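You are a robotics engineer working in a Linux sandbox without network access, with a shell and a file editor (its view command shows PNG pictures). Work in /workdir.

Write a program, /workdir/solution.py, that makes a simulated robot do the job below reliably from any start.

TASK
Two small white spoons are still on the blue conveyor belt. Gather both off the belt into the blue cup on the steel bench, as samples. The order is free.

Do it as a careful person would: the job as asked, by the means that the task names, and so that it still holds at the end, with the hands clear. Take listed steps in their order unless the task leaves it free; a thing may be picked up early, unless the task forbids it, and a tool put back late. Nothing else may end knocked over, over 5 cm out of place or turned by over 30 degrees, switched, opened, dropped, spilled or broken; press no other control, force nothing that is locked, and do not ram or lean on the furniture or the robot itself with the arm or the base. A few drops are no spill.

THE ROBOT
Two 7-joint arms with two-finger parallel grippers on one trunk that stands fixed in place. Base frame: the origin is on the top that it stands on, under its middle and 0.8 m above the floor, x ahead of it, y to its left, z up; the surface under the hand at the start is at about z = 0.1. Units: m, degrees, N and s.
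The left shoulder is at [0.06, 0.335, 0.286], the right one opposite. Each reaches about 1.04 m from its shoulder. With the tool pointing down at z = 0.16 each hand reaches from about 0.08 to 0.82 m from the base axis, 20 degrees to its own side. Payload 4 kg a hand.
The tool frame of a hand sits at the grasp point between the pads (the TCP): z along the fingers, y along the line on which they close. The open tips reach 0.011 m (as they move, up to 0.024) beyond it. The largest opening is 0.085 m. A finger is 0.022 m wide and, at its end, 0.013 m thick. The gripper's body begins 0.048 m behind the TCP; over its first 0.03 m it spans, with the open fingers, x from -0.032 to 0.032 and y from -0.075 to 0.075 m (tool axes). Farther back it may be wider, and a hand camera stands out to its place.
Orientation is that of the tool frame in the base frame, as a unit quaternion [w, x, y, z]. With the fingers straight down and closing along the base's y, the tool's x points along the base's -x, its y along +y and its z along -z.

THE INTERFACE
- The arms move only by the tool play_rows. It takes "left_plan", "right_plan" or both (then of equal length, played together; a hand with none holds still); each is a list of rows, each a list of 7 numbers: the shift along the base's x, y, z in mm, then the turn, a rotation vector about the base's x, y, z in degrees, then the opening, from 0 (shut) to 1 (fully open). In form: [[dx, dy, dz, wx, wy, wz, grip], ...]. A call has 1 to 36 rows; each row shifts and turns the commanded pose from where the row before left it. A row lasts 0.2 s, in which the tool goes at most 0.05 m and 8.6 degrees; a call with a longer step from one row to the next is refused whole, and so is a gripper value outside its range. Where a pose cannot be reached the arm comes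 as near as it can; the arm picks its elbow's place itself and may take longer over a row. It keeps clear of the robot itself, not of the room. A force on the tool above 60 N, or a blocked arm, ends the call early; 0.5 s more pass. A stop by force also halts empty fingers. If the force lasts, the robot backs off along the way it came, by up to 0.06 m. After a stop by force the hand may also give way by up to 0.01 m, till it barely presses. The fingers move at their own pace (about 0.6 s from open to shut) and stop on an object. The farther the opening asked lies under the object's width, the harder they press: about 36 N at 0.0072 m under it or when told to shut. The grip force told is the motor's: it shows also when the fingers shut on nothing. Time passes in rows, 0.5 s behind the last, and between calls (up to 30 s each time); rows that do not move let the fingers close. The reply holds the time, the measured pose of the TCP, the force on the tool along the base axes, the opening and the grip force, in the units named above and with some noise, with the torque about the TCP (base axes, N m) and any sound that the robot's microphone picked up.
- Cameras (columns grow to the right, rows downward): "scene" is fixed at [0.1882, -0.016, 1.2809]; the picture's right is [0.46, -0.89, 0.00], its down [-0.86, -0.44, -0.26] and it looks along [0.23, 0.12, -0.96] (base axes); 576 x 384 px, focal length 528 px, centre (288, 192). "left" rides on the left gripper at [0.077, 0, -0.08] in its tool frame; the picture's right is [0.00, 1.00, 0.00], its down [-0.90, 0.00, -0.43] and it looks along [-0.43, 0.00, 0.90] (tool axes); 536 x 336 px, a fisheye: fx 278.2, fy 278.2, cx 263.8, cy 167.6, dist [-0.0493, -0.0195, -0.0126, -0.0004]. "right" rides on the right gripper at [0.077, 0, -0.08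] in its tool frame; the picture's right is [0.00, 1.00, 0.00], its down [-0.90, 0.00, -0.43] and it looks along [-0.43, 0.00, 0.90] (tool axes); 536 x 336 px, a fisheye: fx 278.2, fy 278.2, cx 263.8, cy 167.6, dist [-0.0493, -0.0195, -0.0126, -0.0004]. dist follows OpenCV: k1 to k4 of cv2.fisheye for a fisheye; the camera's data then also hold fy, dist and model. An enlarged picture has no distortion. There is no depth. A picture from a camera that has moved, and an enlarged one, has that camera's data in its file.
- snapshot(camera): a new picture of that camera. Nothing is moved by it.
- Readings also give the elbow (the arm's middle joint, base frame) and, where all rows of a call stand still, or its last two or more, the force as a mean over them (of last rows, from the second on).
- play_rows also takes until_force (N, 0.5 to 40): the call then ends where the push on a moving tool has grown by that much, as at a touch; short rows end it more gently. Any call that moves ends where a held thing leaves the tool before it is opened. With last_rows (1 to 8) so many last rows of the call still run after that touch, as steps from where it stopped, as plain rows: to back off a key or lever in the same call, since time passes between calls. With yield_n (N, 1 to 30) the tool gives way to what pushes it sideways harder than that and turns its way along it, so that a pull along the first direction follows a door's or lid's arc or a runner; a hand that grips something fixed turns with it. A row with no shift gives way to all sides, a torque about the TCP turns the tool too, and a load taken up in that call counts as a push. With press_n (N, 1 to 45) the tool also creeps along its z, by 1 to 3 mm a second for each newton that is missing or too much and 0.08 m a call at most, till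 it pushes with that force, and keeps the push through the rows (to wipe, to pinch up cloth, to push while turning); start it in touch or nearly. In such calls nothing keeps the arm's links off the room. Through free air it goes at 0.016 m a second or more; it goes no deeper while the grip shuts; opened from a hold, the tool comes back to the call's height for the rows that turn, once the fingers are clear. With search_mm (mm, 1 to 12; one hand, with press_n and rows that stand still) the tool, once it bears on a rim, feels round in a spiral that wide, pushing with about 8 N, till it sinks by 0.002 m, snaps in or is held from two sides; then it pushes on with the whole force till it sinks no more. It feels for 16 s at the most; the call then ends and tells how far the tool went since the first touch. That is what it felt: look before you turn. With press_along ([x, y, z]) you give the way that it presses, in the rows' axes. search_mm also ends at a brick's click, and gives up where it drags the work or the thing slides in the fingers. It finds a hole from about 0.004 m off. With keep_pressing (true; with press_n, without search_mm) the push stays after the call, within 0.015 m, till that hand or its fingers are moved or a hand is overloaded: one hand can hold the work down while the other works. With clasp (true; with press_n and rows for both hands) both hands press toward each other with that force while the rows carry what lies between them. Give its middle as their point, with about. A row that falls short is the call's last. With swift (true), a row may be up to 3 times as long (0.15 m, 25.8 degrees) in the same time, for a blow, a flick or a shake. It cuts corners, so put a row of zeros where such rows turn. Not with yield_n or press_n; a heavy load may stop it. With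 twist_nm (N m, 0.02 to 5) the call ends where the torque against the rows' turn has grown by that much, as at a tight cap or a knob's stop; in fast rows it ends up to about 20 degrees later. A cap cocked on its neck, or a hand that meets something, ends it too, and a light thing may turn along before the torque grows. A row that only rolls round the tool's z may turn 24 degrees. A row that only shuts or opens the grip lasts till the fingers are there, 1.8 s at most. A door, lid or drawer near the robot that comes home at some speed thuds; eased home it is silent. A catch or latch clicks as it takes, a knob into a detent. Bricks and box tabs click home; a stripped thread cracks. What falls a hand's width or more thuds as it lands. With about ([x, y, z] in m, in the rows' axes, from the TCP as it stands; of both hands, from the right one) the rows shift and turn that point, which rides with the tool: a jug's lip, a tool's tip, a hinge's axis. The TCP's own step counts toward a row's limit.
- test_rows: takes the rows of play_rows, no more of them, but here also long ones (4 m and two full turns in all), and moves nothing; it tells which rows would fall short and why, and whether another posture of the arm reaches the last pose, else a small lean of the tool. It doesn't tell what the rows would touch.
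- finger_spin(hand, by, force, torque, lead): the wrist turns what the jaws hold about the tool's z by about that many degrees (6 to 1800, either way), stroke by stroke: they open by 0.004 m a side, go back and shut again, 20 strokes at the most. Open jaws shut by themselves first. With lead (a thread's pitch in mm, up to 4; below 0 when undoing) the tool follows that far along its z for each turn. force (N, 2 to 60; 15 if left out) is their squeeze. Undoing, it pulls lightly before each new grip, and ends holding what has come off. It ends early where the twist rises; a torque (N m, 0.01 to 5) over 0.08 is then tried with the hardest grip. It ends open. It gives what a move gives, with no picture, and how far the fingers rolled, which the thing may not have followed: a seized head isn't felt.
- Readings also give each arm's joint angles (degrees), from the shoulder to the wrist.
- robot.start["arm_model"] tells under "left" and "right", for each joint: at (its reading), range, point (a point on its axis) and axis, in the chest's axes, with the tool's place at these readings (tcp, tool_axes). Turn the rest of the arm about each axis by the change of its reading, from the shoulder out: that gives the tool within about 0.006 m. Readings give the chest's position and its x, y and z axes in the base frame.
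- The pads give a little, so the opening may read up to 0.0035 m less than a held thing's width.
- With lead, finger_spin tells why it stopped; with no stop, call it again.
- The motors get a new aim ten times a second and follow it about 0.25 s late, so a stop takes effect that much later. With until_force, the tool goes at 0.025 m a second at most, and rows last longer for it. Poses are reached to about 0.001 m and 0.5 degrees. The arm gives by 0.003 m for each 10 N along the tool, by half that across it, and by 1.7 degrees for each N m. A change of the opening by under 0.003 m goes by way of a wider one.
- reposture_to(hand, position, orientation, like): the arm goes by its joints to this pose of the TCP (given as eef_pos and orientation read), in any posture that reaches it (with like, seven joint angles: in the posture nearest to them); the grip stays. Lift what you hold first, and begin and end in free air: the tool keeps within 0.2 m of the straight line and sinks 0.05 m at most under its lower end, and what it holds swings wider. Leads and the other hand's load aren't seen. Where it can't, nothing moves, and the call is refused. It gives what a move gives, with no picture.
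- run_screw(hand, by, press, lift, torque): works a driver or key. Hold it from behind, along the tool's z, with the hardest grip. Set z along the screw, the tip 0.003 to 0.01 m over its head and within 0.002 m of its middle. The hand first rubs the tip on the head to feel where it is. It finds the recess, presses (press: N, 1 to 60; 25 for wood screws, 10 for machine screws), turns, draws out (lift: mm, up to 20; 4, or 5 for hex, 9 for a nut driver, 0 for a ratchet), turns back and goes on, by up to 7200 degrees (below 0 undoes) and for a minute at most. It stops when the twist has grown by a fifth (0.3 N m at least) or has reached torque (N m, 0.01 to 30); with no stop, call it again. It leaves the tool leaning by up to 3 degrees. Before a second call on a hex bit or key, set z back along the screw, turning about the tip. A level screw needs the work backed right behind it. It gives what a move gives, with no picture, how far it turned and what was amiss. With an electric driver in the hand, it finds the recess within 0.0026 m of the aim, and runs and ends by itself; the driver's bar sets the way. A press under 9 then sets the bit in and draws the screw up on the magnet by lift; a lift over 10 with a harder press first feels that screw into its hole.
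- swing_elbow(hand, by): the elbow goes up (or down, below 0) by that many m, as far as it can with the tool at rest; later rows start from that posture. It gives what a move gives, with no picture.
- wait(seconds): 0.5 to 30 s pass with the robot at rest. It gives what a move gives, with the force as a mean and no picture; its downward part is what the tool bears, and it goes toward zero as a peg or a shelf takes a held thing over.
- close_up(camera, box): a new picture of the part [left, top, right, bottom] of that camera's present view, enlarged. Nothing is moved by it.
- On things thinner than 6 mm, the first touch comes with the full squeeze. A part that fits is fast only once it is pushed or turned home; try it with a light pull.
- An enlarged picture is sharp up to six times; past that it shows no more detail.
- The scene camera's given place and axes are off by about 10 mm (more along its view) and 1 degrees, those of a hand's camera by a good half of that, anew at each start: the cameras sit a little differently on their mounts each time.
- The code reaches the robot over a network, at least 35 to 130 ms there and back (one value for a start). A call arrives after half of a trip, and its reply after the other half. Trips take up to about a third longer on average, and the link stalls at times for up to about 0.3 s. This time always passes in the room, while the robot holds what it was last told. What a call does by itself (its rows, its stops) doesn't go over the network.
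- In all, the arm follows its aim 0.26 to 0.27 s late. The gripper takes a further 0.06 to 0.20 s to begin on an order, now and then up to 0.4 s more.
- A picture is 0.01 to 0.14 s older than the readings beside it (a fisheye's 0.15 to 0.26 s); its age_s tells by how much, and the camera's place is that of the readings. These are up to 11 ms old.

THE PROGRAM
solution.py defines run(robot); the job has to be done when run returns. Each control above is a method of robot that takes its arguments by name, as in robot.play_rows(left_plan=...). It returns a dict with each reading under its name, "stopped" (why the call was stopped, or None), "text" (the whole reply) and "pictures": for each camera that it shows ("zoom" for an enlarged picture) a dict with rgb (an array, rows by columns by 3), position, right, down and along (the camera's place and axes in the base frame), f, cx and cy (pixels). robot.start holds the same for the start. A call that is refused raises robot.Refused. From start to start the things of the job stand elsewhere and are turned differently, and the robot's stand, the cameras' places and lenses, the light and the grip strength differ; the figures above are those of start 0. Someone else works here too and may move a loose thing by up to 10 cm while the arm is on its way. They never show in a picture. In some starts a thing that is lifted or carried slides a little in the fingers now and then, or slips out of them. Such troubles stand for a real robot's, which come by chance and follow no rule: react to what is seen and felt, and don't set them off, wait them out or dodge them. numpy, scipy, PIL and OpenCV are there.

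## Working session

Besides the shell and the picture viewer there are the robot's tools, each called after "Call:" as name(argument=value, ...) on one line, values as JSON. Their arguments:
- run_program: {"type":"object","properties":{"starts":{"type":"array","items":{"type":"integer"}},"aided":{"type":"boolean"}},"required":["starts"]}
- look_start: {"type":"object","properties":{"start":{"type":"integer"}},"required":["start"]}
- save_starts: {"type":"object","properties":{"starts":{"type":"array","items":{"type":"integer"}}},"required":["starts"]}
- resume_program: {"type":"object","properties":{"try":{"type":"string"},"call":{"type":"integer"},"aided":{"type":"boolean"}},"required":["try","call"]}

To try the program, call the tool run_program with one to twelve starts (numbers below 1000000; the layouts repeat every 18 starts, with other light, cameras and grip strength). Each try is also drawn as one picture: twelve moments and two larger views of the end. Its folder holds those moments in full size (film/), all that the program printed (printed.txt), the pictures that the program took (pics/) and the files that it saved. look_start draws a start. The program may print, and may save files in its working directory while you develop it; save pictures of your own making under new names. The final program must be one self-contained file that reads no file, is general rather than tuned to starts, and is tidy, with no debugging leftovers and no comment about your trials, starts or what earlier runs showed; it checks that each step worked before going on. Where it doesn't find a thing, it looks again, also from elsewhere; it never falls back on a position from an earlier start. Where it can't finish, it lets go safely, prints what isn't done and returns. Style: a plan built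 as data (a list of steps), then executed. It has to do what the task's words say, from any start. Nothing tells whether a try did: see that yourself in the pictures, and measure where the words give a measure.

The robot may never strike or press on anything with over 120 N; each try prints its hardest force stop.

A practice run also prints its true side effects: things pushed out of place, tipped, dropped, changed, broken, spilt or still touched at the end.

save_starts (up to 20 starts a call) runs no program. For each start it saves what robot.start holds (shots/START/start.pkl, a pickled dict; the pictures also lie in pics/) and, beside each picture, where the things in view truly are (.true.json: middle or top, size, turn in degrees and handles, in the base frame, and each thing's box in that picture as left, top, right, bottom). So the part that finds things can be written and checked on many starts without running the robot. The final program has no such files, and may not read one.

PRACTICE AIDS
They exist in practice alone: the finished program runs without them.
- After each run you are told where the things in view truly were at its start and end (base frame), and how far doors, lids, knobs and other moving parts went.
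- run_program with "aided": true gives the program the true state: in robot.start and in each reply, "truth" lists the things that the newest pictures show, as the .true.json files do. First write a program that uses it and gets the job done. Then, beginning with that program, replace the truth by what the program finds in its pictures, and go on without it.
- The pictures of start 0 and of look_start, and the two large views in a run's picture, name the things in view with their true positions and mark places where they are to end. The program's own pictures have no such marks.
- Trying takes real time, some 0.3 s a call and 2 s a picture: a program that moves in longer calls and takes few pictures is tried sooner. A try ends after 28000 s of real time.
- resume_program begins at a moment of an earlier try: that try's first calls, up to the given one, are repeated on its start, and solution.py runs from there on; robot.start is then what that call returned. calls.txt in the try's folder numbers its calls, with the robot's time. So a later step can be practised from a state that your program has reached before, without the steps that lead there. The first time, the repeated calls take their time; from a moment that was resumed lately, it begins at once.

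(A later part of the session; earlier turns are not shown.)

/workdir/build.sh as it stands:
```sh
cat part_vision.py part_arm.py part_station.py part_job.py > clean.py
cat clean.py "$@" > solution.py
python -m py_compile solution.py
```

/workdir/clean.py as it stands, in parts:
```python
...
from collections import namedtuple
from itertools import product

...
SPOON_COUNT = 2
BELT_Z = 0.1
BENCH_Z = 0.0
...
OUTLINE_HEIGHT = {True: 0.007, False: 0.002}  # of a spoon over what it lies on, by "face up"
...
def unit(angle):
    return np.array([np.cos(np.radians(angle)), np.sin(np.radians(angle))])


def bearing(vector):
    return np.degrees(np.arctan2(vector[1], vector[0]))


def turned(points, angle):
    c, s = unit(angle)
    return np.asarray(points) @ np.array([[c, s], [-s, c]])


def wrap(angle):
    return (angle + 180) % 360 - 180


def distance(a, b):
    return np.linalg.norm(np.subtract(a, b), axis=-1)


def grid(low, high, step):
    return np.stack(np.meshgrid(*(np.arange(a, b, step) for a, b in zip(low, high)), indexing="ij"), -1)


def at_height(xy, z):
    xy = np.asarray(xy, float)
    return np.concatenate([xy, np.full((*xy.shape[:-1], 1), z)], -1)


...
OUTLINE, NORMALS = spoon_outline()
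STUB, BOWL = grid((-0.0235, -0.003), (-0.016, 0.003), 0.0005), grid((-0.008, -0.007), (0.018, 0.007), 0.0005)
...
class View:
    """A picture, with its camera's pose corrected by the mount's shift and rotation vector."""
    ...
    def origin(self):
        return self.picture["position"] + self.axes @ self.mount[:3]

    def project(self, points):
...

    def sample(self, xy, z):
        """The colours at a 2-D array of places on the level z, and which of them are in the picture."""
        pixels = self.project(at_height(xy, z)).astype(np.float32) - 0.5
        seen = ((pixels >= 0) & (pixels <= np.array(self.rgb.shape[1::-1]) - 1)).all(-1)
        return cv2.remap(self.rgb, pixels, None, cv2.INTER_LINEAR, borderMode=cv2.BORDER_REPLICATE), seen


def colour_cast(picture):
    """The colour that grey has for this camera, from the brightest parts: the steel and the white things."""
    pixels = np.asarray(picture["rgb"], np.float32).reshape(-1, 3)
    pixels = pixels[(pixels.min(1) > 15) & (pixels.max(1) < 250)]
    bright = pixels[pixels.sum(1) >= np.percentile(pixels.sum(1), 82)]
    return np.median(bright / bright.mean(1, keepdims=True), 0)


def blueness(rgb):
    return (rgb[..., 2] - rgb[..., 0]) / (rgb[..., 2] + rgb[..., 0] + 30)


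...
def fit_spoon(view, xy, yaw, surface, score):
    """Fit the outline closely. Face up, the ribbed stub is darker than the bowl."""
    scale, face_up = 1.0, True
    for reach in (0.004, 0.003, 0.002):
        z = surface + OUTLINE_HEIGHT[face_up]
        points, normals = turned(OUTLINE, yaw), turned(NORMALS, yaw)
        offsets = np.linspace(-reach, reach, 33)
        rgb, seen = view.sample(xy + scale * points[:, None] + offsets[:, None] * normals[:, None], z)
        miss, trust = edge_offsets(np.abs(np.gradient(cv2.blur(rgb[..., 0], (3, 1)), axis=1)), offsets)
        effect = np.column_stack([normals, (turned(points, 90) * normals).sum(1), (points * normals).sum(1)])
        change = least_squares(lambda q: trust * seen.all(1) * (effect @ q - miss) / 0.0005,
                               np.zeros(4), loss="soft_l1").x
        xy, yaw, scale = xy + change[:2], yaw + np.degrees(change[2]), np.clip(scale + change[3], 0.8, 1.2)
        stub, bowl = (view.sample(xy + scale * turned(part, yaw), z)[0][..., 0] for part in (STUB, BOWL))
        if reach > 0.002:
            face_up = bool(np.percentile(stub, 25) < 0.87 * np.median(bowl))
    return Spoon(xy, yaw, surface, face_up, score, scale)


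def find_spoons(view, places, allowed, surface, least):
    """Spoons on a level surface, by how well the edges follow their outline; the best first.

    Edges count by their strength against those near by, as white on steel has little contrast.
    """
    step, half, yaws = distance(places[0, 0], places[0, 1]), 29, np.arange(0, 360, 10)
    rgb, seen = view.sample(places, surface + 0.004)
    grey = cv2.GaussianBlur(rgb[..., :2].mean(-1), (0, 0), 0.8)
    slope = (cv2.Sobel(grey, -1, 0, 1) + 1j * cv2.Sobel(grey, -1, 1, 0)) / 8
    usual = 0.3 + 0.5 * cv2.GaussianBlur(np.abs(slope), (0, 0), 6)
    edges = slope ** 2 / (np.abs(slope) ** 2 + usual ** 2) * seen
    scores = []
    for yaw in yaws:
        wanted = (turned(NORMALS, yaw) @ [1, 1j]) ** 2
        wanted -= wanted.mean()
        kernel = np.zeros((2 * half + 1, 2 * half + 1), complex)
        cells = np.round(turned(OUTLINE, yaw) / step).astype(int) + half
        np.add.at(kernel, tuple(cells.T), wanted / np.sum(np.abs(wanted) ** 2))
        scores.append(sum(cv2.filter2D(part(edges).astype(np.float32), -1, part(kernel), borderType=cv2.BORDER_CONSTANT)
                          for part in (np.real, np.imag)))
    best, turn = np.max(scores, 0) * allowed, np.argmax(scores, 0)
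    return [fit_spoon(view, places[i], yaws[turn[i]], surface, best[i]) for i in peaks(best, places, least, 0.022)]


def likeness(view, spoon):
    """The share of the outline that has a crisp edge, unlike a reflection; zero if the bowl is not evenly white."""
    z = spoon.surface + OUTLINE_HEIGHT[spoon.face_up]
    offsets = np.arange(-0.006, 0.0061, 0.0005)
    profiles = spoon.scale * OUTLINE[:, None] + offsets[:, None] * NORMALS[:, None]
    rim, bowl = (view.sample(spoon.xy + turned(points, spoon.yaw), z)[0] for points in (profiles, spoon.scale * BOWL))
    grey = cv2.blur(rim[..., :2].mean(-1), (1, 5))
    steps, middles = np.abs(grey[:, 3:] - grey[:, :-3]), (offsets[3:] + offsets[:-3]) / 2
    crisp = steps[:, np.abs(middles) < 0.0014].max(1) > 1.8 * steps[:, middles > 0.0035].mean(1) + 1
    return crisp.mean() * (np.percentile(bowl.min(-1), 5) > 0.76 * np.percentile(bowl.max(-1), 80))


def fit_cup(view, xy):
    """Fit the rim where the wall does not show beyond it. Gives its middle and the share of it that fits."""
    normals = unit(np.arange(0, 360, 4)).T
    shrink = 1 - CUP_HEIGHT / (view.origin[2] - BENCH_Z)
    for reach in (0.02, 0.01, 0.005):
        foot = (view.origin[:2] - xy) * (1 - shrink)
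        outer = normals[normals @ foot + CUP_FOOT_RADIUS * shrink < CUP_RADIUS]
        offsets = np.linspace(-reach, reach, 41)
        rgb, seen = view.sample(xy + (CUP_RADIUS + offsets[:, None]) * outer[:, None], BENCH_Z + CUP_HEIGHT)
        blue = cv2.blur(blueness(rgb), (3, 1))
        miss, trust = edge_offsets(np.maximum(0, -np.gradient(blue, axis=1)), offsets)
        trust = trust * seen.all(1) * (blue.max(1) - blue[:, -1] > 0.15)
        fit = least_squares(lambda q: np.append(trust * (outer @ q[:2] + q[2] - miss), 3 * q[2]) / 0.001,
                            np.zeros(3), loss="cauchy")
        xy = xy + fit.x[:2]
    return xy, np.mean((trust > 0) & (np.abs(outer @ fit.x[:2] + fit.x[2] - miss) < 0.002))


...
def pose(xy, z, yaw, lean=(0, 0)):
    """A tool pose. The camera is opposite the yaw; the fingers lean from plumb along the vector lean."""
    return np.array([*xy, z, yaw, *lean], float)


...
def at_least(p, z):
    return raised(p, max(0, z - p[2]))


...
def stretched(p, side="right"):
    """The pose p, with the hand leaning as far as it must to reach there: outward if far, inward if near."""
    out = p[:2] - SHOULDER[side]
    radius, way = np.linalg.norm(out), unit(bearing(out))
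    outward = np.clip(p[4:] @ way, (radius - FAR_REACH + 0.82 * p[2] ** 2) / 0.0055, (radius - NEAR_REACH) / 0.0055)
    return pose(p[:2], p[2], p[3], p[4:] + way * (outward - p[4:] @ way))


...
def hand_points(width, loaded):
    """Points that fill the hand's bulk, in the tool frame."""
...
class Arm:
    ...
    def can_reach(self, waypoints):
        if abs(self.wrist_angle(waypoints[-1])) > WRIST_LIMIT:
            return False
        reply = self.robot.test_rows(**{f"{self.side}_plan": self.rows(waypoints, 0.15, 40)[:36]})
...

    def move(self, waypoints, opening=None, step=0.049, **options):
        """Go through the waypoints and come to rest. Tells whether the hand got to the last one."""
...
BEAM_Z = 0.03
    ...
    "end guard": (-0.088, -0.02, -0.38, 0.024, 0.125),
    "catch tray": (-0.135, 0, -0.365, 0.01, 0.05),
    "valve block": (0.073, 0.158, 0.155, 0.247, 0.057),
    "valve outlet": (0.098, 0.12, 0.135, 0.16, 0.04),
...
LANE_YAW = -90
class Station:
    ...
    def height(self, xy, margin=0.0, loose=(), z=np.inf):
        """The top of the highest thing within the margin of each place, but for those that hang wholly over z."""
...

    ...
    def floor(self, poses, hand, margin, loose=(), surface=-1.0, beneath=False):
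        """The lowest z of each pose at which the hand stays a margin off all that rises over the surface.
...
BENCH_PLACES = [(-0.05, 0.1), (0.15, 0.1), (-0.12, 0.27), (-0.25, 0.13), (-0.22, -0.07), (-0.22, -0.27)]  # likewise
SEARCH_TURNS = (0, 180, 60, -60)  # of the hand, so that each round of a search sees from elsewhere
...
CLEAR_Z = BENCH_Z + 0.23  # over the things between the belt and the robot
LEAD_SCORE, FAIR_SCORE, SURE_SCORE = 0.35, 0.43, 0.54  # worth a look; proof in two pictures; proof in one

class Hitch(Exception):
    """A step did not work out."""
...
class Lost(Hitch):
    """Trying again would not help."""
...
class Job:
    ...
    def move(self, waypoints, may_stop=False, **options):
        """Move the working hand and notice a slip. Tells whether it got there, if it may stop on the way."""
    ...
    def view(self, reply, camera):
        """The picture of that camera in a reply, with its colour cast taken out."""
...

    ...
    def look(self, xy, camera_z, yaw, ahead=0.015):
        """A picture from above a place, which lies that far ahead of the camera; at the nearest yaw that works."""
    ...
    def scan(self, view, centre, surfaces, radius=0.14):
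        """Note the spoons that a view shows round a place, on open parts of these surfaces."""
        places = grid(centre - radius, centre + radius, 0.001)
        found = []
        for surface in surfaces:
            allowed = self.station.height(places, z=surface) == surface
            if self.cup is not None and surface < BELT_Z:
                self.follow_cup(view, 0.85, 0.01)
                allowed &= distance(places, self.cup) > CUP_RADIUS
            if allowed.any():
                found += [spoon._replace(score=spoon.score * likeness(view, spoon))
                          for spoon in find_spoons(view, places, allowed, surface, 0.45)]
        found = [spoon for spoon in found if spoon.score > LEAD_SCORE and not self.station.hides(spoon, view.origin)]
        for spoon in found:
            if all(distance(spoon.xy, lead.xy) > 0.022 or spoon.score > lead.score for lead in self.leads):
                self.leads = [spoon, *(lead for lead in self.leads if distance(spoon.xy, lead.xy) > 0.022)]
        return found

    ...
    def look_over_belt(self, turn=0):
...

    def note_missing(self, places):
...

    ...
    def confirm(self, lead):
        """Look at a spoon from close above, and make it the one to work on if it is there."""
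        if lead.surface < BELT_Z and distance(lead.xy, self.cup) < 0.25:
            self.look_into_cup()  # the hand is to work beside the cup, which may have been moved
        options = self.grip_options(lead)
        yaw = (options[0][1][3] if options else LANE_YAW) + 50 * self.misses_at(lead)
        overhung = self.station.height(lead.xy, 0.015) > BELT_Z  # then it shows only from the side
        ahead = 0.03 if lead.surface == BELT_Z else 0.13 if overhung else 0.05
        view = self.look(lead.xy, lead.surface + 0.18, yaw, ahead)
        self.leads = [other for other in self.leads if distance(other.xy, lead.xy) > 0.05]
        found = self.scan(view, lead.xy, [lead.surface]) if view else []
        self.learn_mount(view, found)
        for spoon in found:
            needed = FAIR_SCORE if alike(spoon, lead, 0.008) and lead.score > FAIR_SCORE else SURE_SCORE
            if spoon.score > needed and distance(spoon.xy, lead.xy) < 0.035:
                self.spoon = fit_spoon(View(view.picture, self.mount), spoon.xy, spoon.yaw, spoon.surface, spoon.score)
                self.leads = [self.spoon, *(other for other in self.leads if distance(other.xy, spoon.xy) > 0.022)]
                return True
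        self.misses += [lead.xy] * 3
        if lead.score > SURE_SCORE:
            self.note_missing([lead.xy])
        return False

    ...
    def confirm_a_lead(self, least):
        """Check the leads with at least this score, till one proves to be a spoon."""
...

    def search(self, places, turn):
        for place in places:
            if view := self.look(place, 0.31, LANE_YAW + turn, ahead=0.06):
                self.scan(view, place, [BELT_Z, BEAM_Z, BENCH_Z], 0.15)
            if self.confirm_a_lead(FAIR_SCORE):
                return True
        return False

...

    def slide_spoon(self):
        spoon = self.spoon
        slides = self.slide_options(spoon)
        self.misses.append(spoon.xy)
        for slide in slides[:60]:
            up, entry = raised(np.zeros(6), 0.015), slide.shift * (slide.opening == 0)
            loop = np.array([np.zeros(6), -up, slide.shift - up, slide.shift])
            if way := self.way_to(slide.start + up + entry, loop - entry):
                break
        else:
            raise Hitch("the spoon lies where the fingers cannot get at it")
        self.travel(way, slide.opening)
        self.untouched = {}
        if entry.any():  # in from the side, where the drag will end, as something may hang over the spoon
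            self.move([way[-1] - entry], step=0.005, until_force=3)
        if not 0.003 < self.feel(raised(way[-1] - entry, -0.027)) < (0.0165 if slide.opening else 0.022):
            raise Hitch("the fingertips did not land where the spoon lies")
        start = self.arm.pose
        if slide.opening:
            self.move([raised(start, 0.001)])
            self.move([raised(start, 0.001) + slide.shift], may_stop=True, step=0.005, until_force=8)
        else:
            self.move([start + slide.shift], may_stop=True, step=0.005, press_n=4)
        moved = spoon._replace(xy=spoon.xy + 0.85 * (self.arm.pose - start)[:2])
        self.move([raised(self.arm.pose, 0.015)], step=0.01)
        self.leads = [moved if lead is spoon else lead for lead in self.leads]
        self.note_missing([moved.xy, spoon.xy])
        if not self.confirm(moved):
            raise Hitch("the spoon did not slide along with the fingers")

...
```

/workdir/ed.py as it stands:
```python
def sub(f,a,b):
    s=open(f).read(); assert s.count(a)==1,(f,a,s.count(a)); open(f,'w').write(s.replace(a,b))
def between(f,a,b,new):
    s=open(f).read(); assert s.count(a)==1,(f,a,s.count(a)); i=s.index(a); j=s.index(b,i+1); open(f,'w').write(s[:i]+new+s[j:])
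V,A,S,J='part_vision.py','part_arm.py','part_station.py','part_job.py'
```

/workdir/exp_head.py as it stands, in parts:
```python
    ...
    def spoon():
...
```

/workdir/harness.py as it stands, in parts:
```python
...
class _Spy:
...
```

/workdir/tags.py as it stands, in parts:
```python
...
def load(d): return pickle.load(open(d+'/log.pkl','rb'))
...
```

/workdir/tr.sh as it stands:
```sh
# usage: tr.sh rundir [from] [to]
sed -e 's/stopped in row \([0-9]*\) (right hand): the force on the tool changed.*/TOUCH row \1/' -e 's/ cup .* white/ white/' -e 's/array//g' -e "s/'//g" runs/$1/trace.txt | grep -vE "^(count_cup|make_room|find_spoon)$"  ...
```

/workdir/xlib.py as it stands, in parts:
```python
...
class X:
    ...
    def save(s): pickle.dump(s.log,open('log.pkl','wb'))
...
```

View /workdir/m.png

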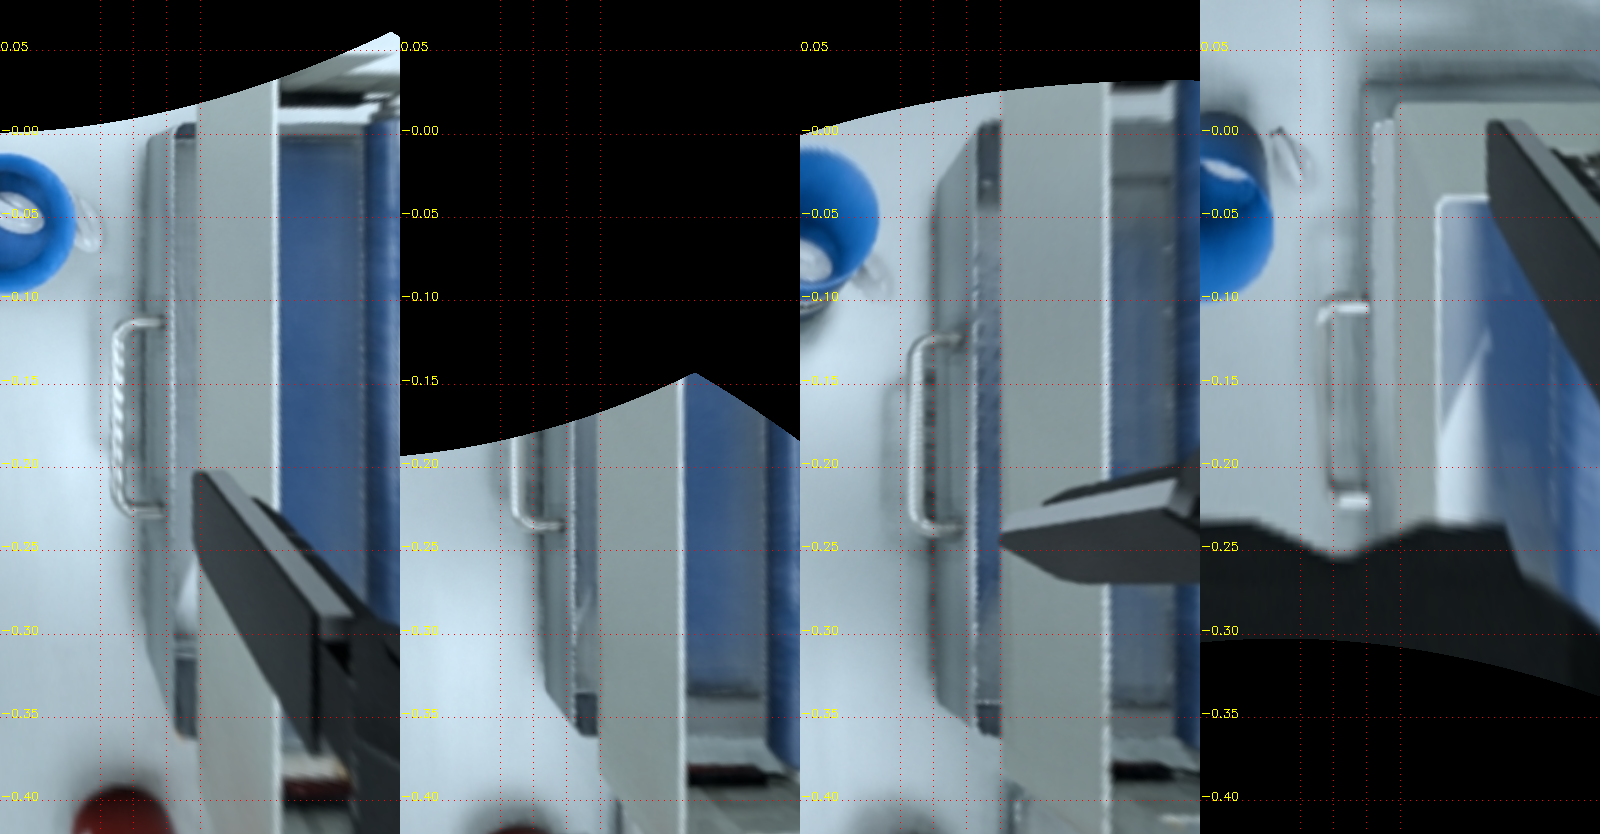

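```bash
cd /workdir && mkdir -p bak && cp part_*.py bak/ && cp clean.py old_clean.py && python - <<'EOF'
from ed import *
sub(S, '''    "catch tray": (-0.135, 0, -0.365, 0.01, 0.05),
''', '''    "catch tray": (-0.101, 0, -0.365, 0.01, 0.05),
    "tray handle": (-0.136, -0.1, -0.245, -0.11, 0.05),
''')
between(V, '''    def sample(self, xy, z):''', '''def colour_cast''', '''    def sample(self, xy, z, covered=False):
        """The colours at a 2-D array of places on the level z, and which of them the picture shows.

        With covered, vivid blue there is taken for the cup standing in the way.
        """
        pixels = self.project(at_height(xy, z)).astype(np.float32) - 0.5
        seen = ((pixels >= 0) & (pixels <= np.array(self.rgb.shape[1::-1]) - 1)).all(-1)
        if covered:
            seen &= cv2.remap(self.vivid_blue, pixels, None, cv2.INTER_NEAREST) == 0
        return cv2.remap(self.rgb, pixels, None, cv2.INTER_LINEAR, borderMode=cv2.BORDER_REPLICATE), seen

    @cached_property
    def vivid_blue(self):
        return cv2.dilate(np.uint8(blueness(self.rgb) > 0.27), np.ones((5, 5)))


''')
sub(V, "from itertools import product", "from functools import cached_property\nfrom itertools import product")
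sub(V, "rgb, seen = view.sample(xy + scale * points[:, None] + offsets[:, None] * normals[:, None], z)",
       "rgb, seen = view.sample(xy + scale * points[:, None] + offsets[:, None] * normals[:, None], z, surface < BELT_Z)")
sub(V, "rgb, seen = view.sample(places, surface + 0.004)", "rgb, seen = view.sample(places, surface + 0.004, surface < BELT_Z)")
sub(V, "slope = (cv2.Sobel(grey, -1, 0, 1) + 1j * cv2.Sobel(grey, -1, 1, 0)) / 8", "slope = (cv2.Sobel(grey, -1, 0, 1) + 1j * cv2.Sobel(grey, -1, 1, 0)) / 8 * seen")
sub(V, "edges = slope ** 2 / (np.abs(slope) ** 2 + usual ** 2) * seen", "edges = slope ** 2 / (np.abs(slope) ** 2 + usual ** 2)")
between(V, "def likeness(view, spoon):", "def fit_cup(", '''def likeness(view, spoon):
    """The share of the outline in view that has a crisp edge, unlike a reflection; zero for an unevenly white bowl."""
    z = spoon.surface + OUTLINE_HEIGHT[spoon.face_up]
    offsets = np.arange(-0.006, 0.0061, 0.0005)
    profiles = spoon.scale * OUTLINE[:, None] + offsets[:, None] * NORMALS[:, None]
    (rim, rim_seen), (bowl, bowl_seen) = (view.sample(spoon.xy + turned(points, spoon.yaw), z, spoon.surface < BELT_Z)
                                          for points in (profiles, spoon.scale * BOWL))
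    if min(rim_seen.all(1).mean(), bowl_seen.mean()) < 0.4:
        return 0.0
    grey, bowl = cv2.blur(rim[..., :2].mean(-1), (1, 5))[rim_seen.all(1)], bowl[bowl_seen]
    steps, middles = np.abs(grey[:, 3:] - grey[:, :-3]), (offsets[3:] + offsets[:-3]) / 2
    crisp = steps[:, np.abs(middles) < 0.0014].max(1) > 1.8 * steps[:, middles > 0.0035].mean(1) + 1
    return crisp.mean() * (np.percentile(bowl.min(-1), 5) > 0.76 * np.percentile(bowl.max(-1), 80))


''')
EOF
sh build.sh; python t32.py
```

```text
9 count_cup [0.13 0.02 0.3 ] [(0.46, 0.95, 297, False)]
12 count_cup [0.13 0.02 0.3 ] [(0.46, 0.98, 295, False)]
13 find_spoon [0.12 0.06 0.32] [(0.45, 0.9, 298, False)]
14 confirm [0.13 0.02 0.3 ] [(0.41, 0.85, 295, False)]
15 confirm [0.13 0.12 0.19] [(0.37, 0.54, 320, False)]
16 grip_spoon [0.12 0.14 0.12] [(0.3, 0.0, 69, False)]
17 carry_spoon [0.13 0.08 0.19] [(0.4, 0.91, 301, False)]
18 release_spoon [0.13 0.08 0.17] [(0.36, 0.0, 301, False)]
19 count_cup [0.13 0.02 0.3 ] [(0.46, 0.95, 296, False)]
20 find_spoon [0.12 0.16 0.32] [(0.49, 0.86, 300, False)]
21 find_spoon [0.18 0.24 0.32] [(0.68, 0.77, 299, False)]
30 find_spoon [0.28 0.22 0.32] [(0.41, 0.0, 306, False)]
33 find_spoon [0.11 0.05 0.32] [(0.48, 1.0, 300, False)]
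35 confirm [0.13 0.01 0.3 ] [(0.44, 0.93, 294, False)]
36 confirm [0.19 0.05 0.26] [(0.47, 0.0, 295, False)]
37 count_cup [0.13 0.02 0.3 ] [(0.43, 0.95, 290, False)]
38 find_spoon [0.1  0.05 0.32] [(0.47, 1.0, 292, False)]
52 find_spoon [ 0.09 -0.06  0.32] [(0.32, 0.76, 327, False)]
0.0 [-0.142 -0.053]
```

```bash
cd /workdir && python - <<'EOF'
from ed import *
sub(J, '''        overhung = self.station.height''', '''        if lead.surface < BELT_Z and distance(lead.xy, self.cup) < 0.09:  # look toward the cup, not across it
            toward = bearing(self.cup - lead.xy)
            yaw = toward + np.clip(wrap(yaw - toward), -80, 80)
        overhung = self.station.height''')
between(J, "    def search(self, places, turn):", "    def slide_spoon(self):", '''    def search(self, places, turns):
        for place, turn in zip(places, np.broadcast_to(turns, len(places))):
            if view := self.look(place, 0.31, LANE_YAW + turn, ahead=0.06):
                self.scan(view, place, [BELT_Z, BEAM_Z, BENCH_Z], 0.15)
            if self.confirm_a_lead(FAIR_SCORE):
                return True
        return False

    def find_spoon(self):
        """Go to a spoon already seen; else search where one went missing, round the cup, the belt and the bench."""
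        if self.holding or self.confirm_a_lead(SURE_SCORE):
            return
        if self.searches >= len(SEARCH_TURNS):
            raise Lost("no spoon that the hand can get at was found")
        turn = SEARCH_TURNS[self.searches]
        sides = turn / 2 + np.array([0, 120, 240])
        if self.trail and (self.search(self.trail[:8], turn)
                           or self.search(self.cup - 0.03 * unit(LANE_YAW + sides).T, sides)):
            return
        self.look_over_belt(turn / 2)
        if not (self.confirm_a_lead(FAIR_SCORE) or self.search(self.station.corner + BENCH_PLACES, turn)
                or self.confirm_a_lead(LEAD_SCORE)):
            self.searches, self.cup_in_doubt = self.searches + 1, True
            raise Hitch("no spoon was found outside the cup")

''')
sub(J, "find_spoons(view, places, allowed, surface, 0.45)", "find_spoons(view, places, allowed, surface, 0.42)")
EOF
cat > exp9.py <<'EOF'

# ---- practice only: let go right beside the cup, count recoveries
import builtins
def print(*a, **k):
    if "file" in k: builtins.print(*a, **k)
DROPS = 4; SPOON_COUNT = 1
_st = dict(n=0); _rng = np.random.default_rng(); _ev = open("drops.txt", "w")
_carry, _plan = Job.carry_spoon, make_plan
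def make_plan(job): return [s._replace(tries=30, met=lambda: False) if "put" in s.aim else s for s in _plan(job)][:-1]
def carry_spoon(job):
    s = job.robot
    if _st.get("open"): print("   recovered at", np.round(job.arm.pose[:2] - job.cup, 3), "t", s.last["time_s"], file=_ev, flush=True); _st["open"] = False
    if _st["n"] >= DROPS: job.move([at_least(job.arm.pose, 0.1)]); job.move([job.arm.pose], opening=job.arm.width + 0.01); raise Lost("done")
    start = job.arm.pose; _carry(job); _st["n"] += 1
    for _ in range(50):
        p = job.arm.pose.copy(); p[:2] += _rng.uniform(0.05, 0.058) * unit(_rng.uniform(0, 360)); p = stretched(at_least(p, 0.098))
        if job.station.floor(p, hand_points(0.06, True), 0.008)[0] <= p[2] and job.station.height(p[:2], 0.025) == 0 and job.arm.can_reach([p]): break
    else: raise Lost("no place")
    job.move([p]); job.move([p], opening=job.arm.width + 0.012)
    print("drop", _st["n"], "at", np.round(p[:2] - job.cup, 3), "cup", np.round(job.cup - job.station.corner, 3), "t", s.last["time_s"], file=_ev, flush=True)
    _st["open"] = True; _st["see"] = job.cup.copy()
    job.trail = []; job.note_missing([job.cup, job.cup + 0.1 * unit(bearing(job.station.lane[1] - job.cup))]); job.leads = []; job.misses = []; job.searches = 0; job.cup_in_doubt = True
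    raise Hitch("dropped")
Job.carry_spoon = carry_spoon
_scan = Job.scan
Job.scan = lambda job, view, centre, surfaces, radius=0.14: _scan(job, view, centre, [x for x in surfaces if x < BELT_Z or not _st.get("open")], radius)
_find = Job.find_spoon
def find_spoon(job):
    if _st.get("open") and (job.in_cup or job.searches >= 2):
        print("   IN CUP" if job.in_cup else "   GAVE UP", file=_ev, flush=True); _st["open"] = False
        job.in_cup = 0; job.trail = []; job.leads = []; job.searches = 0; _st["second"] = _st.get("second", 0) + 1
        if _st["second"] > 1: raise Lost("no more spoons")
    return _find(job)
Job.find_spoon = find_spoon
_snap = _Spy.snapshot
def snapshot(s, **k):
    r = _snap(s, **k)
    if _st.get("open"):
        now = [(np.round(np.array(t["centre"]) - [*_st["see"], 0], 3).tolist(), t["yaw"], t["tilt"]) for t in r.get("truth", []) if t["name"] == "plastic spoon" and t["centre"][2] < 0.09]
        if now and now != _st.get("was"): print("      ", s.tag, now, file=_ev, flush=True); _st["was"] = now
    return r
_Spy.snapshot = snapshot
EOF
sh build.sh harness.py exp9.py
```

```text
(no output)
```

Call:
run_program(starts=[217,260,286], aided=true)

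```text
start 217: the program ran to its end; ended at 562 s after 493 calls; force stops 0; side effects: none; picture: runs/040_start217/film.png
truly, at the start (base frame, m): plastic spoon middle [0.588, -0.038, 0.103], turned 22.0 degrees; sample cup middle [0.139, 0.003, 0.028], turned 12.0 degrees; plastic spoon middle [0.522, -0.039, 0.103], turned -87.0 degrees; encoder arm middle [0.381, 0.081, 0.129], turned to -0.0 degrees (shut 0.0, open 100.0); measuring wheel middle [0.365, 0.044, 0.132], turned to -0.0 degrees (shut 0.0, open 360.0); tub lid middle [0.35, 0.355, 0.056], turned -90.0 degrees; sensor cable middle [0.692, -0.453, 0.14]; batch tub middle [0.35, 0.355, 0.029], turned -90.0 degrees; pressure knob middle [0.55, 0.484, 0.232], turned to 180.0 degrees (shut 0.0, open 180.0); scorched spoon middle [0.379, -0.395, 0.007], turned -93.0 degrees; catch tray middle [0.304, -0.121, 0.025], turned -90.0 degrees; inspection dish middle [0.345, -0.425, 0.008], turned -90.0 degrees; main switch middle [0.371, -0.555, 0.082], turned to 90.0 degrees (shut 0.0, open 90.0); scorched spoon middle [0.314, -0.456, 0.007], turned 86.0 degrees; speed dial middle [0.295, -0.555, 0.083], turned to 0.0 degrees (shut 0.0, open 120.0); air shut-off valve middle [0.55, 0.55, 0.231], turned to 90.0 degrees (shut 0.0, open 90.0)
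truly, at the end (base frame, m): plastic spoon middle [0.146, -0.054, 0.003], turned 6.0 degrees; sample cup middle [0.139, 0.003, 0.028], turned 12.0 degrees; plastic spoon middle [0.034, -0.125, 0.003], turned -2.0 degrees; measuring wheel middle [0.365, 0.044, 0.132], turned to -0.0 degrees (shut 0.0, open 360.0); encoder arm middle [0.381, 0.081, 0.129], turned to -0.0 degrees (shut 0.0, open 100.0); air shut-off valve middle [0.55, 0.55, 0.231], turned to 90.0 degrees (shut 0.0, open 90.0); catch tray middle [0.304, -0.121, 0.025], turned -90.0 degrees; pressure knob middle [0.55, 0.484, 0.232], turned to 180.0 degrees (shut 0.0, open 180.0); pre-inked stamp middle [0.34, 0.7, 0.038], turned -90.0 degrees; bench scale middle [0.28, 0.5, 0.021], turned -90.0 degrees; marker pen middle [0.39, 0.62, 0.009], turned -10.0 degrees; batch card middle [0.23, 0.675, 0.001], turned -86.0 degrees; tare key middle [0.212, 0.457, 0.036], slid to -0.0 (shut 0.0, open 0.002); spray bottle middle [0.58, 0.7, 0.135], turned -70.0 degrees; sponge middle [0.45, 0.7, 0.016]
truly, parts that move: encoder arm turns from 0 (shut) to 100 (open) degrees: -0 at the start, -0 to -0 on the way, -0 at the end; measuring wheel turns from 0 (shut) to 360 (open) degrees: -0 at the start, -0 to -0 on the way, -0 at the end; pressure knob turns from 0 (shut) to 180 (open) degrees: 180 at the start, 180 to 180 on the way, 180 at the end; main switch turns from 0 (shut) to 90 (open) degrees: 90 at the start, 90 to 90 on the way, 90 at the end; speed dial turns from 0 (shut) to 120 (open) degrees: 0 at the start, 0 to 0 on the way, 0 at the end; air shut-off valve turns from 0 (shut) to 90 (open) degrees: 90 at the start, 90 to 90 on the way, 90 at the end; tare key slides from 0 (shut) to 2 (open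) mm: -0 at the start, -0 to -0 on the way, -0 at the end; front pusher slides from 0 (shut) to 60 (open) mm: 0 at the start, 0 to 0 on the way, 0 at the end

start 260: the program ran to its end; ended at 553 s after 443 calls; force stops 0; side effects: none; picture: runs/040_start260/film.png
truly, at the start (base frame, m): plastic spoon middle [0.587, -0.388, 0.103], turned 22.0 degrees; sample cup middle [0.159, -0.013, 0.028], turned 175.0 degrees; plastic spoon middle [0.571, -0.483, 0.103], turned 139.0 degrees; pressure knob middle [0.55, 0.134, 0.232], turned to 180.0 degrees (shut 0.0, open 180.0); air shut-off valve middle [0.55, 0.2, 0.231], turned to 90.0 degrees (shut 0.0, open 90.0); encoder arm middle [0.381, -0.269, 0.129], turned to -0.0 degrees (shut 0.0, open 100.0); scorched spoon middle [0.379, -0.745, 0.007], turned -93.0 degrees; tub lid middle [0.35, 0.005, 0.056], turned -90.0 degrees; air hose middle [0.821, -0.025, 0.151]; valve cable middle [0.783, -0.02, 0.088]; inspection dish middle [0.345, -0.775, 0.008], turned -90.0 degrees; measuring wheel middle [0.365, -0.306, 0.132], turned to -0.0 degrees (shut 0.0, open 360.0); catch tray middle [0.304, -0.471, 0.025], turned -90.0 degrees; condensate cup middle [0.55, 0.139, 0.035], turned -90.0 degrees; batch tub middle [0.35, 0.005, 0.029], turned -90.0 degrees; main switch middle [0.371, -0.905, 0.082], turned to 90.0 degrees (shut 0.0, open 90.0)
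truly, at the end (base frame, m): plastic spoon middle [0.149, 0.132, 0.003], turned -125.0 degrees; sample cup middle [0.159, -0.013, 0.028], turned 175.0 degrees; plastic spoon middle [0.158, 0.11, 0.003], turned -144.0 degrees; tub lid middle [0.35, 0.005, 0.056], turned -90.0 degrees; tare key middle [0.212, 0.107, 0.036], slid to -0.0 (shut 0.0, open 0.002); encoder arm middle [0.381, -0.269, 0.129], turned to -0.0 degrees (shut 0.0, open 100.0); batch tub middle [0.35, 0.005, 0.029], turned -90.0 degrees; measuring wheel middle [0.365, -0.306, 0.132], turned to -0.0 degrees (shut 0.0, open 360.0); bench scale middle [0.28, 0.15, 0.021], turned -90.0 degrees; sample tray middle [0.05, 0.15, 0.006], turned -90.0 degrees; pressure knob middle [0.55, 0.134, 0.232], turned to 180.0 degrees (shut 0.0, open 180.0)
truly, parts that move: pressure knob turns from 0 (shut) to 180 (open) degrees: 180 at the start, 180 to 180 on the way, 180 at the end; air shut-off valve turns from 0 (shut) to 90 (open) degrees: 90 at the start, 90 to 90 on the way, 90 at the end; encoder arm turns from 0 (shut) to 100 (open) degrees: -0 at the start, -0 to -0 on the way, -0 at the end; measuring wheel turns from 0 (shut) to 360 (open) degrees: -0 at the start, -0 to -0 on the way, -0 at the end; main switch turns from 0 (shut) to 90 (open) degrees: 90 at the start, 90 to 90 on the way, 90 at the end; speed dial turns from 0 (shut) to 120 (open) degrees: 0 at the start, 0 to 0 on the way, 0 at the end; start button slides from 0 (shut) to 4 (open) mm: -0 at the start, -0 to -0 on the way, -0 at the end; direction switch turns from 0 (shut) to 60 (open) degrees: 0 at the start, 0 to 0 on the way, 0 at the end

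start 286: the program ran to its end; ended at 480 s after 383 calls; force stops 0; side effects: none; picture: runs/040_start286/film.png
truly, at the start (base frame, m): plastic spoon middle [0.538, 0.012, 0.103], turned 22.0 degrees; sample cup middle [0.188, 0.242, 0.028], turned -67.0 degrees; plastic spoon middle [0.548, -0.098, 0.103], turned -29.0 degrees; encoder arm middle [0.331, 0.131, 0.129], turned to -0.0 degrees (shut 0.0, open 100.0); measuring wheel middle [0.315, 0.094, 0.132], turned to -0.0 degrees (shut 0.0, open 360.0); catch tray middle [0.254, -0.071, 0.025], turned -90.0 degrees; pressure knob middle [0.5, 0.534, 0.232], turned to 180.0 degrees (shut 0.0, open 180.0); tub lid middle [0.3, 0.405, 0.056], turned -90.0 degrees; scorched spoon middle [0.329, -0.345, 0.007], turned -93.0 degrees; sensor cable middle [0.642, -0.403, 0.14]; batch tub middle [0.3, 0.405, 0.029], turned -90.0 degrees; air shut-off valve middle [0.5, 0.6, 0.231], turned to 90.0 degrees (shut 0.0, open 90.0); inspection dish middle [0.295, -0.375, 0.008], turned -90.0 degrees; scorched spoon middle [0.264, -0.406, 0.007], turned 86.0 degrees; air hose middle [0.771, 0.375, 0.151]
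truly, at the end (base frame, m): plastic spoon middle [0.323, 0.232, 0.003], turned 174.0 degrees; sample cup middle [0.188, 0.242, 0.028], turned -67.0 degrees; plastic spoon middle [0.275, 0.354, 0.004], turned 159.0 degrees; encoder arm middle [0.331, 0.131, 0.129], turned to -0.0 degrees (shut 0.0, open 100.0); measuring wheel middle [0.315, 0.094, 0.132], turned to -0.0 degrees (shut 0.0, open 360.0); air shut-off valve middle [0.5, 0.6, 0.231], turned to 90.0 degrees (shut 0.0, open 90.0); tub lid middle [0.3, 0.405, 0.056], turned -90.0 degrees; pressure knob middle [0.5, 0.534, 0.232], turned to 180.0 degrees (shut 0.0, open 180.0); batch tub middle [0.3, 0.405, 0.029], turned -90.0 degrees; spray bottle trigger middle [0.518, 0.784, 0.225], turned to -0.0 degrees (shut 0.0, open 20.0); tare key middle [0.162, 0.507, 0.036], slid to -0.0 (shut 0.0, open 0.002); bench scale middle [0.23, 0.55, 0.021], turned -90.0 degrees; catch tray middle [0.254, -0.071, 0.025], turned -90.0 degrees; pre-inked stamp middle [0.29, 0.75, 0.038], turned -90.0 degrees; marker pen middle [0.34, 0.67, 0.009], turned -10.0 degrees; spray bottle middle [0.53, 0.75, 0.135], turned -70.0 degrees
truly, parts that move: encoder arm turns from 0 (shut) to 100 (open) degrees: -0 at the start, -0 to -0 on the way, -0 at the end; measuring wheel turns from 0 (shut) to 360 (open) degrees: -0 at the start, -0 to -0 on the way, -0 at the end; pressure knob turns from 0 (shut) to 180 (open) degrees: 180 at the start, 180 to 180 on the way, 180 at the end; air shut-off valve turns from 0 (shut) to 90 (open) degrees: 90 at the start, 90 to 90 on the way, 90 at the end; spray bottle trigger turns from 0 (shut) to 20 (open) degrees: -0 at the start, -0 to -0 on the way, -0 at the end; front pusher slides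 from 0 (shut) to 60 (open) mm: 0 at the start, 0 to 0 on the way, 0 at the end; tare key slides from 0 (shut) to 2 (open) mm: -0 at the start, -0 to -0 on the way, -0 at the end; speed dial turns from 0 (shut) to 120 (open) degrees: 0 at the start, 0 to 0 on the way, 0 at the end
```

```bash
cd /workdir && for d in runs/040_*; do echo $d; cat $d/drops.txt; grep HITCH $d/trace.txt | sort | uniq -c; grep -A8 Traceback $d/trace.txt; done
```

```text
runs/040_start217
drop 1 at [-0.009 -0.058] cup [-0.198 -0.053] t 56.6
       count_cup [([0.008, -0.058, 0.003], 6.0, 180)]
   GAVE UP
drop 2 at [-0.051  0.017] cup [-0.197 -0.053] t 290.4
       count_cup [([0.007, -0.058, 0.003], 6.0, 180), ([-0.105, -0.129, 0.003], -2.0, 0)]
   GAVE UP
      2   HITCH dropped
      6   HITCH no grip on the spoon was in reach
      1   HITCH no more spoons
      4   HITCH no spoon was found outside the cup
runs/040_start260
drop 1 at [-0.01   0.051] cup [-0.178  0.281] t 65.7
       count_cup [([-0.001, 0.122, 0.003], -144.0, 180)]
   GAVE UP
drop 2 at [0.043 0.   ] cup [-0.177  0.28 ] t 280.1
       count_cup [([0.116, 0.013, 0.003], 63.0, 0), ([-0.002, 0.123, 0.003], -144.0, 180)]
       confirm [([0.118, -0.018, 0.003], 66.0, 0), ([-0.002, 0.123, 0.003], -144.0, 180)]
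       confirm [([0.107, -0.058, 0.003], 26.0, 0), ([-0.002, 0.123, 0.003], -144.0, 180)]
   recovered at [ 0.112 -0.054] t 374.7
drop 3 at [-0.026  0.048] cup [-0.177  0.28 ] t 380.9
       count_cup [([-0.01, 0.145, 0.003], -125.0, 0), ([-0.001, 0.123, 0.003], -144.0, 180)]
   GAVE UP
      3   HITCH dropped
      1   HITCH no more spoons
      4   HITCH no spoon was found outside the cup
runs/040_start286
drop 1 at [-0.016 -0.057] cup [-0.104  0.137] t 56.8
       count_cup [([-0.032, -0.09, 0.003], 52.0, 0)]
       confirm [([-0.076, -0.098, 0.003], 99.0, 0)]
   recovered at [-0.077 -0.089] t 135.6
drop 2 at [-0.015 -0.045] cup [-0.104  0.137] t 141.7
       count_cup [([-0.028, -0.107, 0.003], -40.0, 0)]
       confirm [([-0.08, -0.099, 0.003], -39.0, 0)]
   recovered at [-0.075 -0.103] t 204.3
drop 3 at [0.024 0.04 ] cup [-0.104  0.137] t 211.9
       count_cup [([0.087, 0.112, 0.004], 159.0, 20)]
   GAVE UP
drop 4 at [0.044 0.003] cup [-0.104  0.136] t 441.1
       count_cup [([0.143, -0.007, 0.003], 170.0, 0), ([0.087, 0.113, 0.004], 159.0, 20)]
   recovered at [ 0.138 -0.006] t 474.9
      1   HITCH done
      4   HITCH dropped
      2   HITCH no spoon was found outside the cup
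```

```bash
cd /workdir && sh tr.sh 040_start217 | awk '/HITCH dropped/{n++} n==1' | grep -v snap | sed -e 's/ j7 \([^ ]*\) F .*/ j7 \1/' -e 's/ cup \[.*//' | cut -c1-230 | head -22; echo ...; sh tr.sh 040_start217 | awk '/HITCH dropped/{n++} n==2' | grep -E "^confirm|end confirm|HITCH" | cut -c1-150 | head -20
```

```text
  HITCH dropped
  end carry_spoon cpu 0.2 leads [] white 0.0 in 0
   58.2 r n4 [0.1292, -0.0549, 0.1232] w 0.0498 j7 -14.3
   59.6 r n4 [0.1372, -0.0555, 0.2082] w 0.0849 j7 3.0
   60.9 r n3 [0.1383, -0.0586, 0.2106] w 0.0849 j7 4.4
  end count_cup cpu 1.9 leads [0.145 -0.054 5 z0 D 0.47] white 0.0 in 0
   65.0 r n7 [0.1369, -0.0126, 0.2298] w 0.0849 j7 -3.1
confirm (([ 0.145, -0.054]), 5, 0.0, 0.47)
   69.1 r n7 [0.1392, -0.0593, 0.2108] w 0.0849 j7 4.9
   73.5 r n17 [0.1184, -0.0532, 0.1009] w 0.0849 j7 -101.5
  end confirm cpu 2.0 leads [] white 0.0 in 0
   79.6 r n17 [0.2138, 0.0529, 0.2309] w 0.0849 j7 -0.3
   83.8 r n7 [0.1391, 0.0159, 0.2285] w 0.0849 j7 -7.3
   90.8 r n20 [0.1269, -0.0041, 0.2314] w 0.0849 j7 85.5
   100.3 r n35 [0.1507, -0.0036, 0.2304] w 0.0849 j7 -111.5
   108.6 r n27 [0.498, -0.1555, 0.302] w 0.0849 j7 103.1
   112.0 r n12 [0.5855, -0.0022, 0.2983] w 0.0849 j7 48.6
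   116.3 r n16 [0.5791, -0.1128, 0.3011] w 0.0849 j7 -28.5
   120.6 r n16 [0.2864, 0.1393, 0.2316] w 0.0849 j7 7.5
   125.2 r n10 [0.4888, 0.1423, 0.2278] w 0.0849 j7 30.9
   131.3 r n12 [0.2104, 0.309, 0.2308] w 0.0849 j7 4.0
   test: right hand would fall short: row 4, 5 (row 4: the arm would meet the other arm; short by 0.066 m and 0.0 degrees; another posture of the arm reaches the last pose)
...
  HITCH dropped
confirm (([ 0.035, -0.125]), -1, 0.0, 0.72)
  end confirm cpu 2.2 leads [0.034 -0.125 -1 z0 U 0.85, 0.140 -0.056 8 z0 U 0.53] white 0.0 in 0
  HITCH no grip on the spoon was in reach
confirm (([ 0.034, -0.125]), -1, 0.0, 0.85)
  end confirm cpu 2.0 leads [0.035 -0.125 -1 z0 U 0.76, 0.140 -0.056 8 z0 U 0.53] white 0.0 in 0
  HITCH no grip on the spoon was in reach
confirm (([ 0.035, -0.125]), -1, 0.0, 0.76)
  end confirm cpu 2.6 leads [0.035 -0.125 -1 z0 U 0.71, 0.140 -0.056 8 z0 U 0.53] white 0.0 in 0
  HITCH no grip on the spoon was in reach
confirm (([ 0.035, -0.125]), -2, 0.0, 0.71)
  end confirm cpu 1.6 leads [0.035 -0.124 -2 z0 U 0.72, 0.140 -0.056 8 z0 U 0.53] white 0.0 in 0
  HITCH no grip on the spoon was in reach
confirm (([ 0.14 , -0.056]), 9, 0.0, 0.53)
  end confirm cpu 1.5 leads [0.036 -0.125 -1 z0 U 0.76] white 0.0 in 0
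confirm (([ 0.146, -0.053]), 8, 0.0, 0.75)
  end confirm cpu 2.1 leads [0.030 0.024 305 z0 D 0.37, 0.036 -0.125 -1 z0 U 0.76] white 0.0 in 0
confirm (([0.03 , 0.024]), 306, 0.0, 0.37)
  end confirm cpu 0.6 leads [0.035 -0.125 -2 z0 U 0.76] white 0.0 in 0
  HITCH no spoon was found outside the cup
```

```bash
cd /workdir && python - <<'EOF'
import pickle, sys, numpy as np, cv2
from PIL import Image
from clean import *
log = pickle.load(open('runs/040_start260/log.pkl','rb')); corner=np.array([0.336,-0.293])
seen={}
for t,r,_ in log:
    for x in r.get('truth',[]):
        c=np.array(x['centre'])-[*corner,0]
        if c[1]>0.1 and c[0]<0.3 and 'size' in x and x['name'] not in seen: seen[x['name']]=1; print(x['name'], c.round(3), x['size'], x.get('yaw'))
c = [(i, r['pictures']['right']) for i,(t,r,_) in enumerate(log) if 'right' in r['pictures']]
i,p = min(c, key=lambda e: distance(e[1]['position'][:2], (0.16,0.12)) + (e[1]['position'][2]<0.25))
s = [r['pictures']['scene'] for t,r,_ in log[1:] if 'scene' in r['pictures']][0]
ims=[]
for q in (s,p):
    v = View(q); g = grid(corner+(-0.42,-0.2), corner+(0.22,0.62), 0.0009)
    rgb,sn = v.sample(g, 0.0); im = np.ascontiguousarray((rgb*sn[...,None]).astype(np.uint8).transpose(1,0,2)[::-1])
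    for x in np.arange(-0.4,0.21,0.1): u=int((x+0.42)/0.0009); im[::6,u]=(255,0,0); cv2.putText(im,"%.1f"%x,(u,12),0,0.45,(255,0,0),1)
    for y in np.arange(-0.1,0.61,0.1): w=im.shape[0]-1-int((y+0.2)/0.0009); im[w,::6]=(255,0,0); cv2.putText(im,"%.1f"%y,(0,w),0,0.45,(255,0,0),1)
    ims.append(im); print(np.round(q['position']-[*corner,0],2))
Image.fromarray(np.hstack(ims)).save('m.png')
EOF
```

```text
sample cup [-0.177  0.28   0.028] [0.084, 0.082, 0.055] 175.0
tub lid [0.014 0.298 0.056] [0.106, 0.106, 0.01] -90.0
condensate cup [0.214 0.432 0.035] [0.068, 0.066, 0.07] -90.0
batch tub [0.014 0.298 0.029] [0.098, 0.098, 0.057] -90.0
bench scale [-0.056  0.443  0.021] [0.14, 0.19, 0.042] -90.0
sample tray [-0.286  0.443  0.006] [0.152, 0.124, 0.011] -90.0
plastic spoon [-0.176  0.278  0.079] [0.052, 0.026, 0.006] 90.0
batch card [-0.106  0.618  0.001] [0.127, 0.076, 0.002] -86.0
marker pen [0.054 0.563 0.009] [0.135, 0.02, 0.018] -10.0
pre-inked stamp [0.004 0.643 0.038] [0.062, 0.03, 0.076] -90.0
[0.06 0.01 1.16]
[-0.18  0.37  0.31]
```

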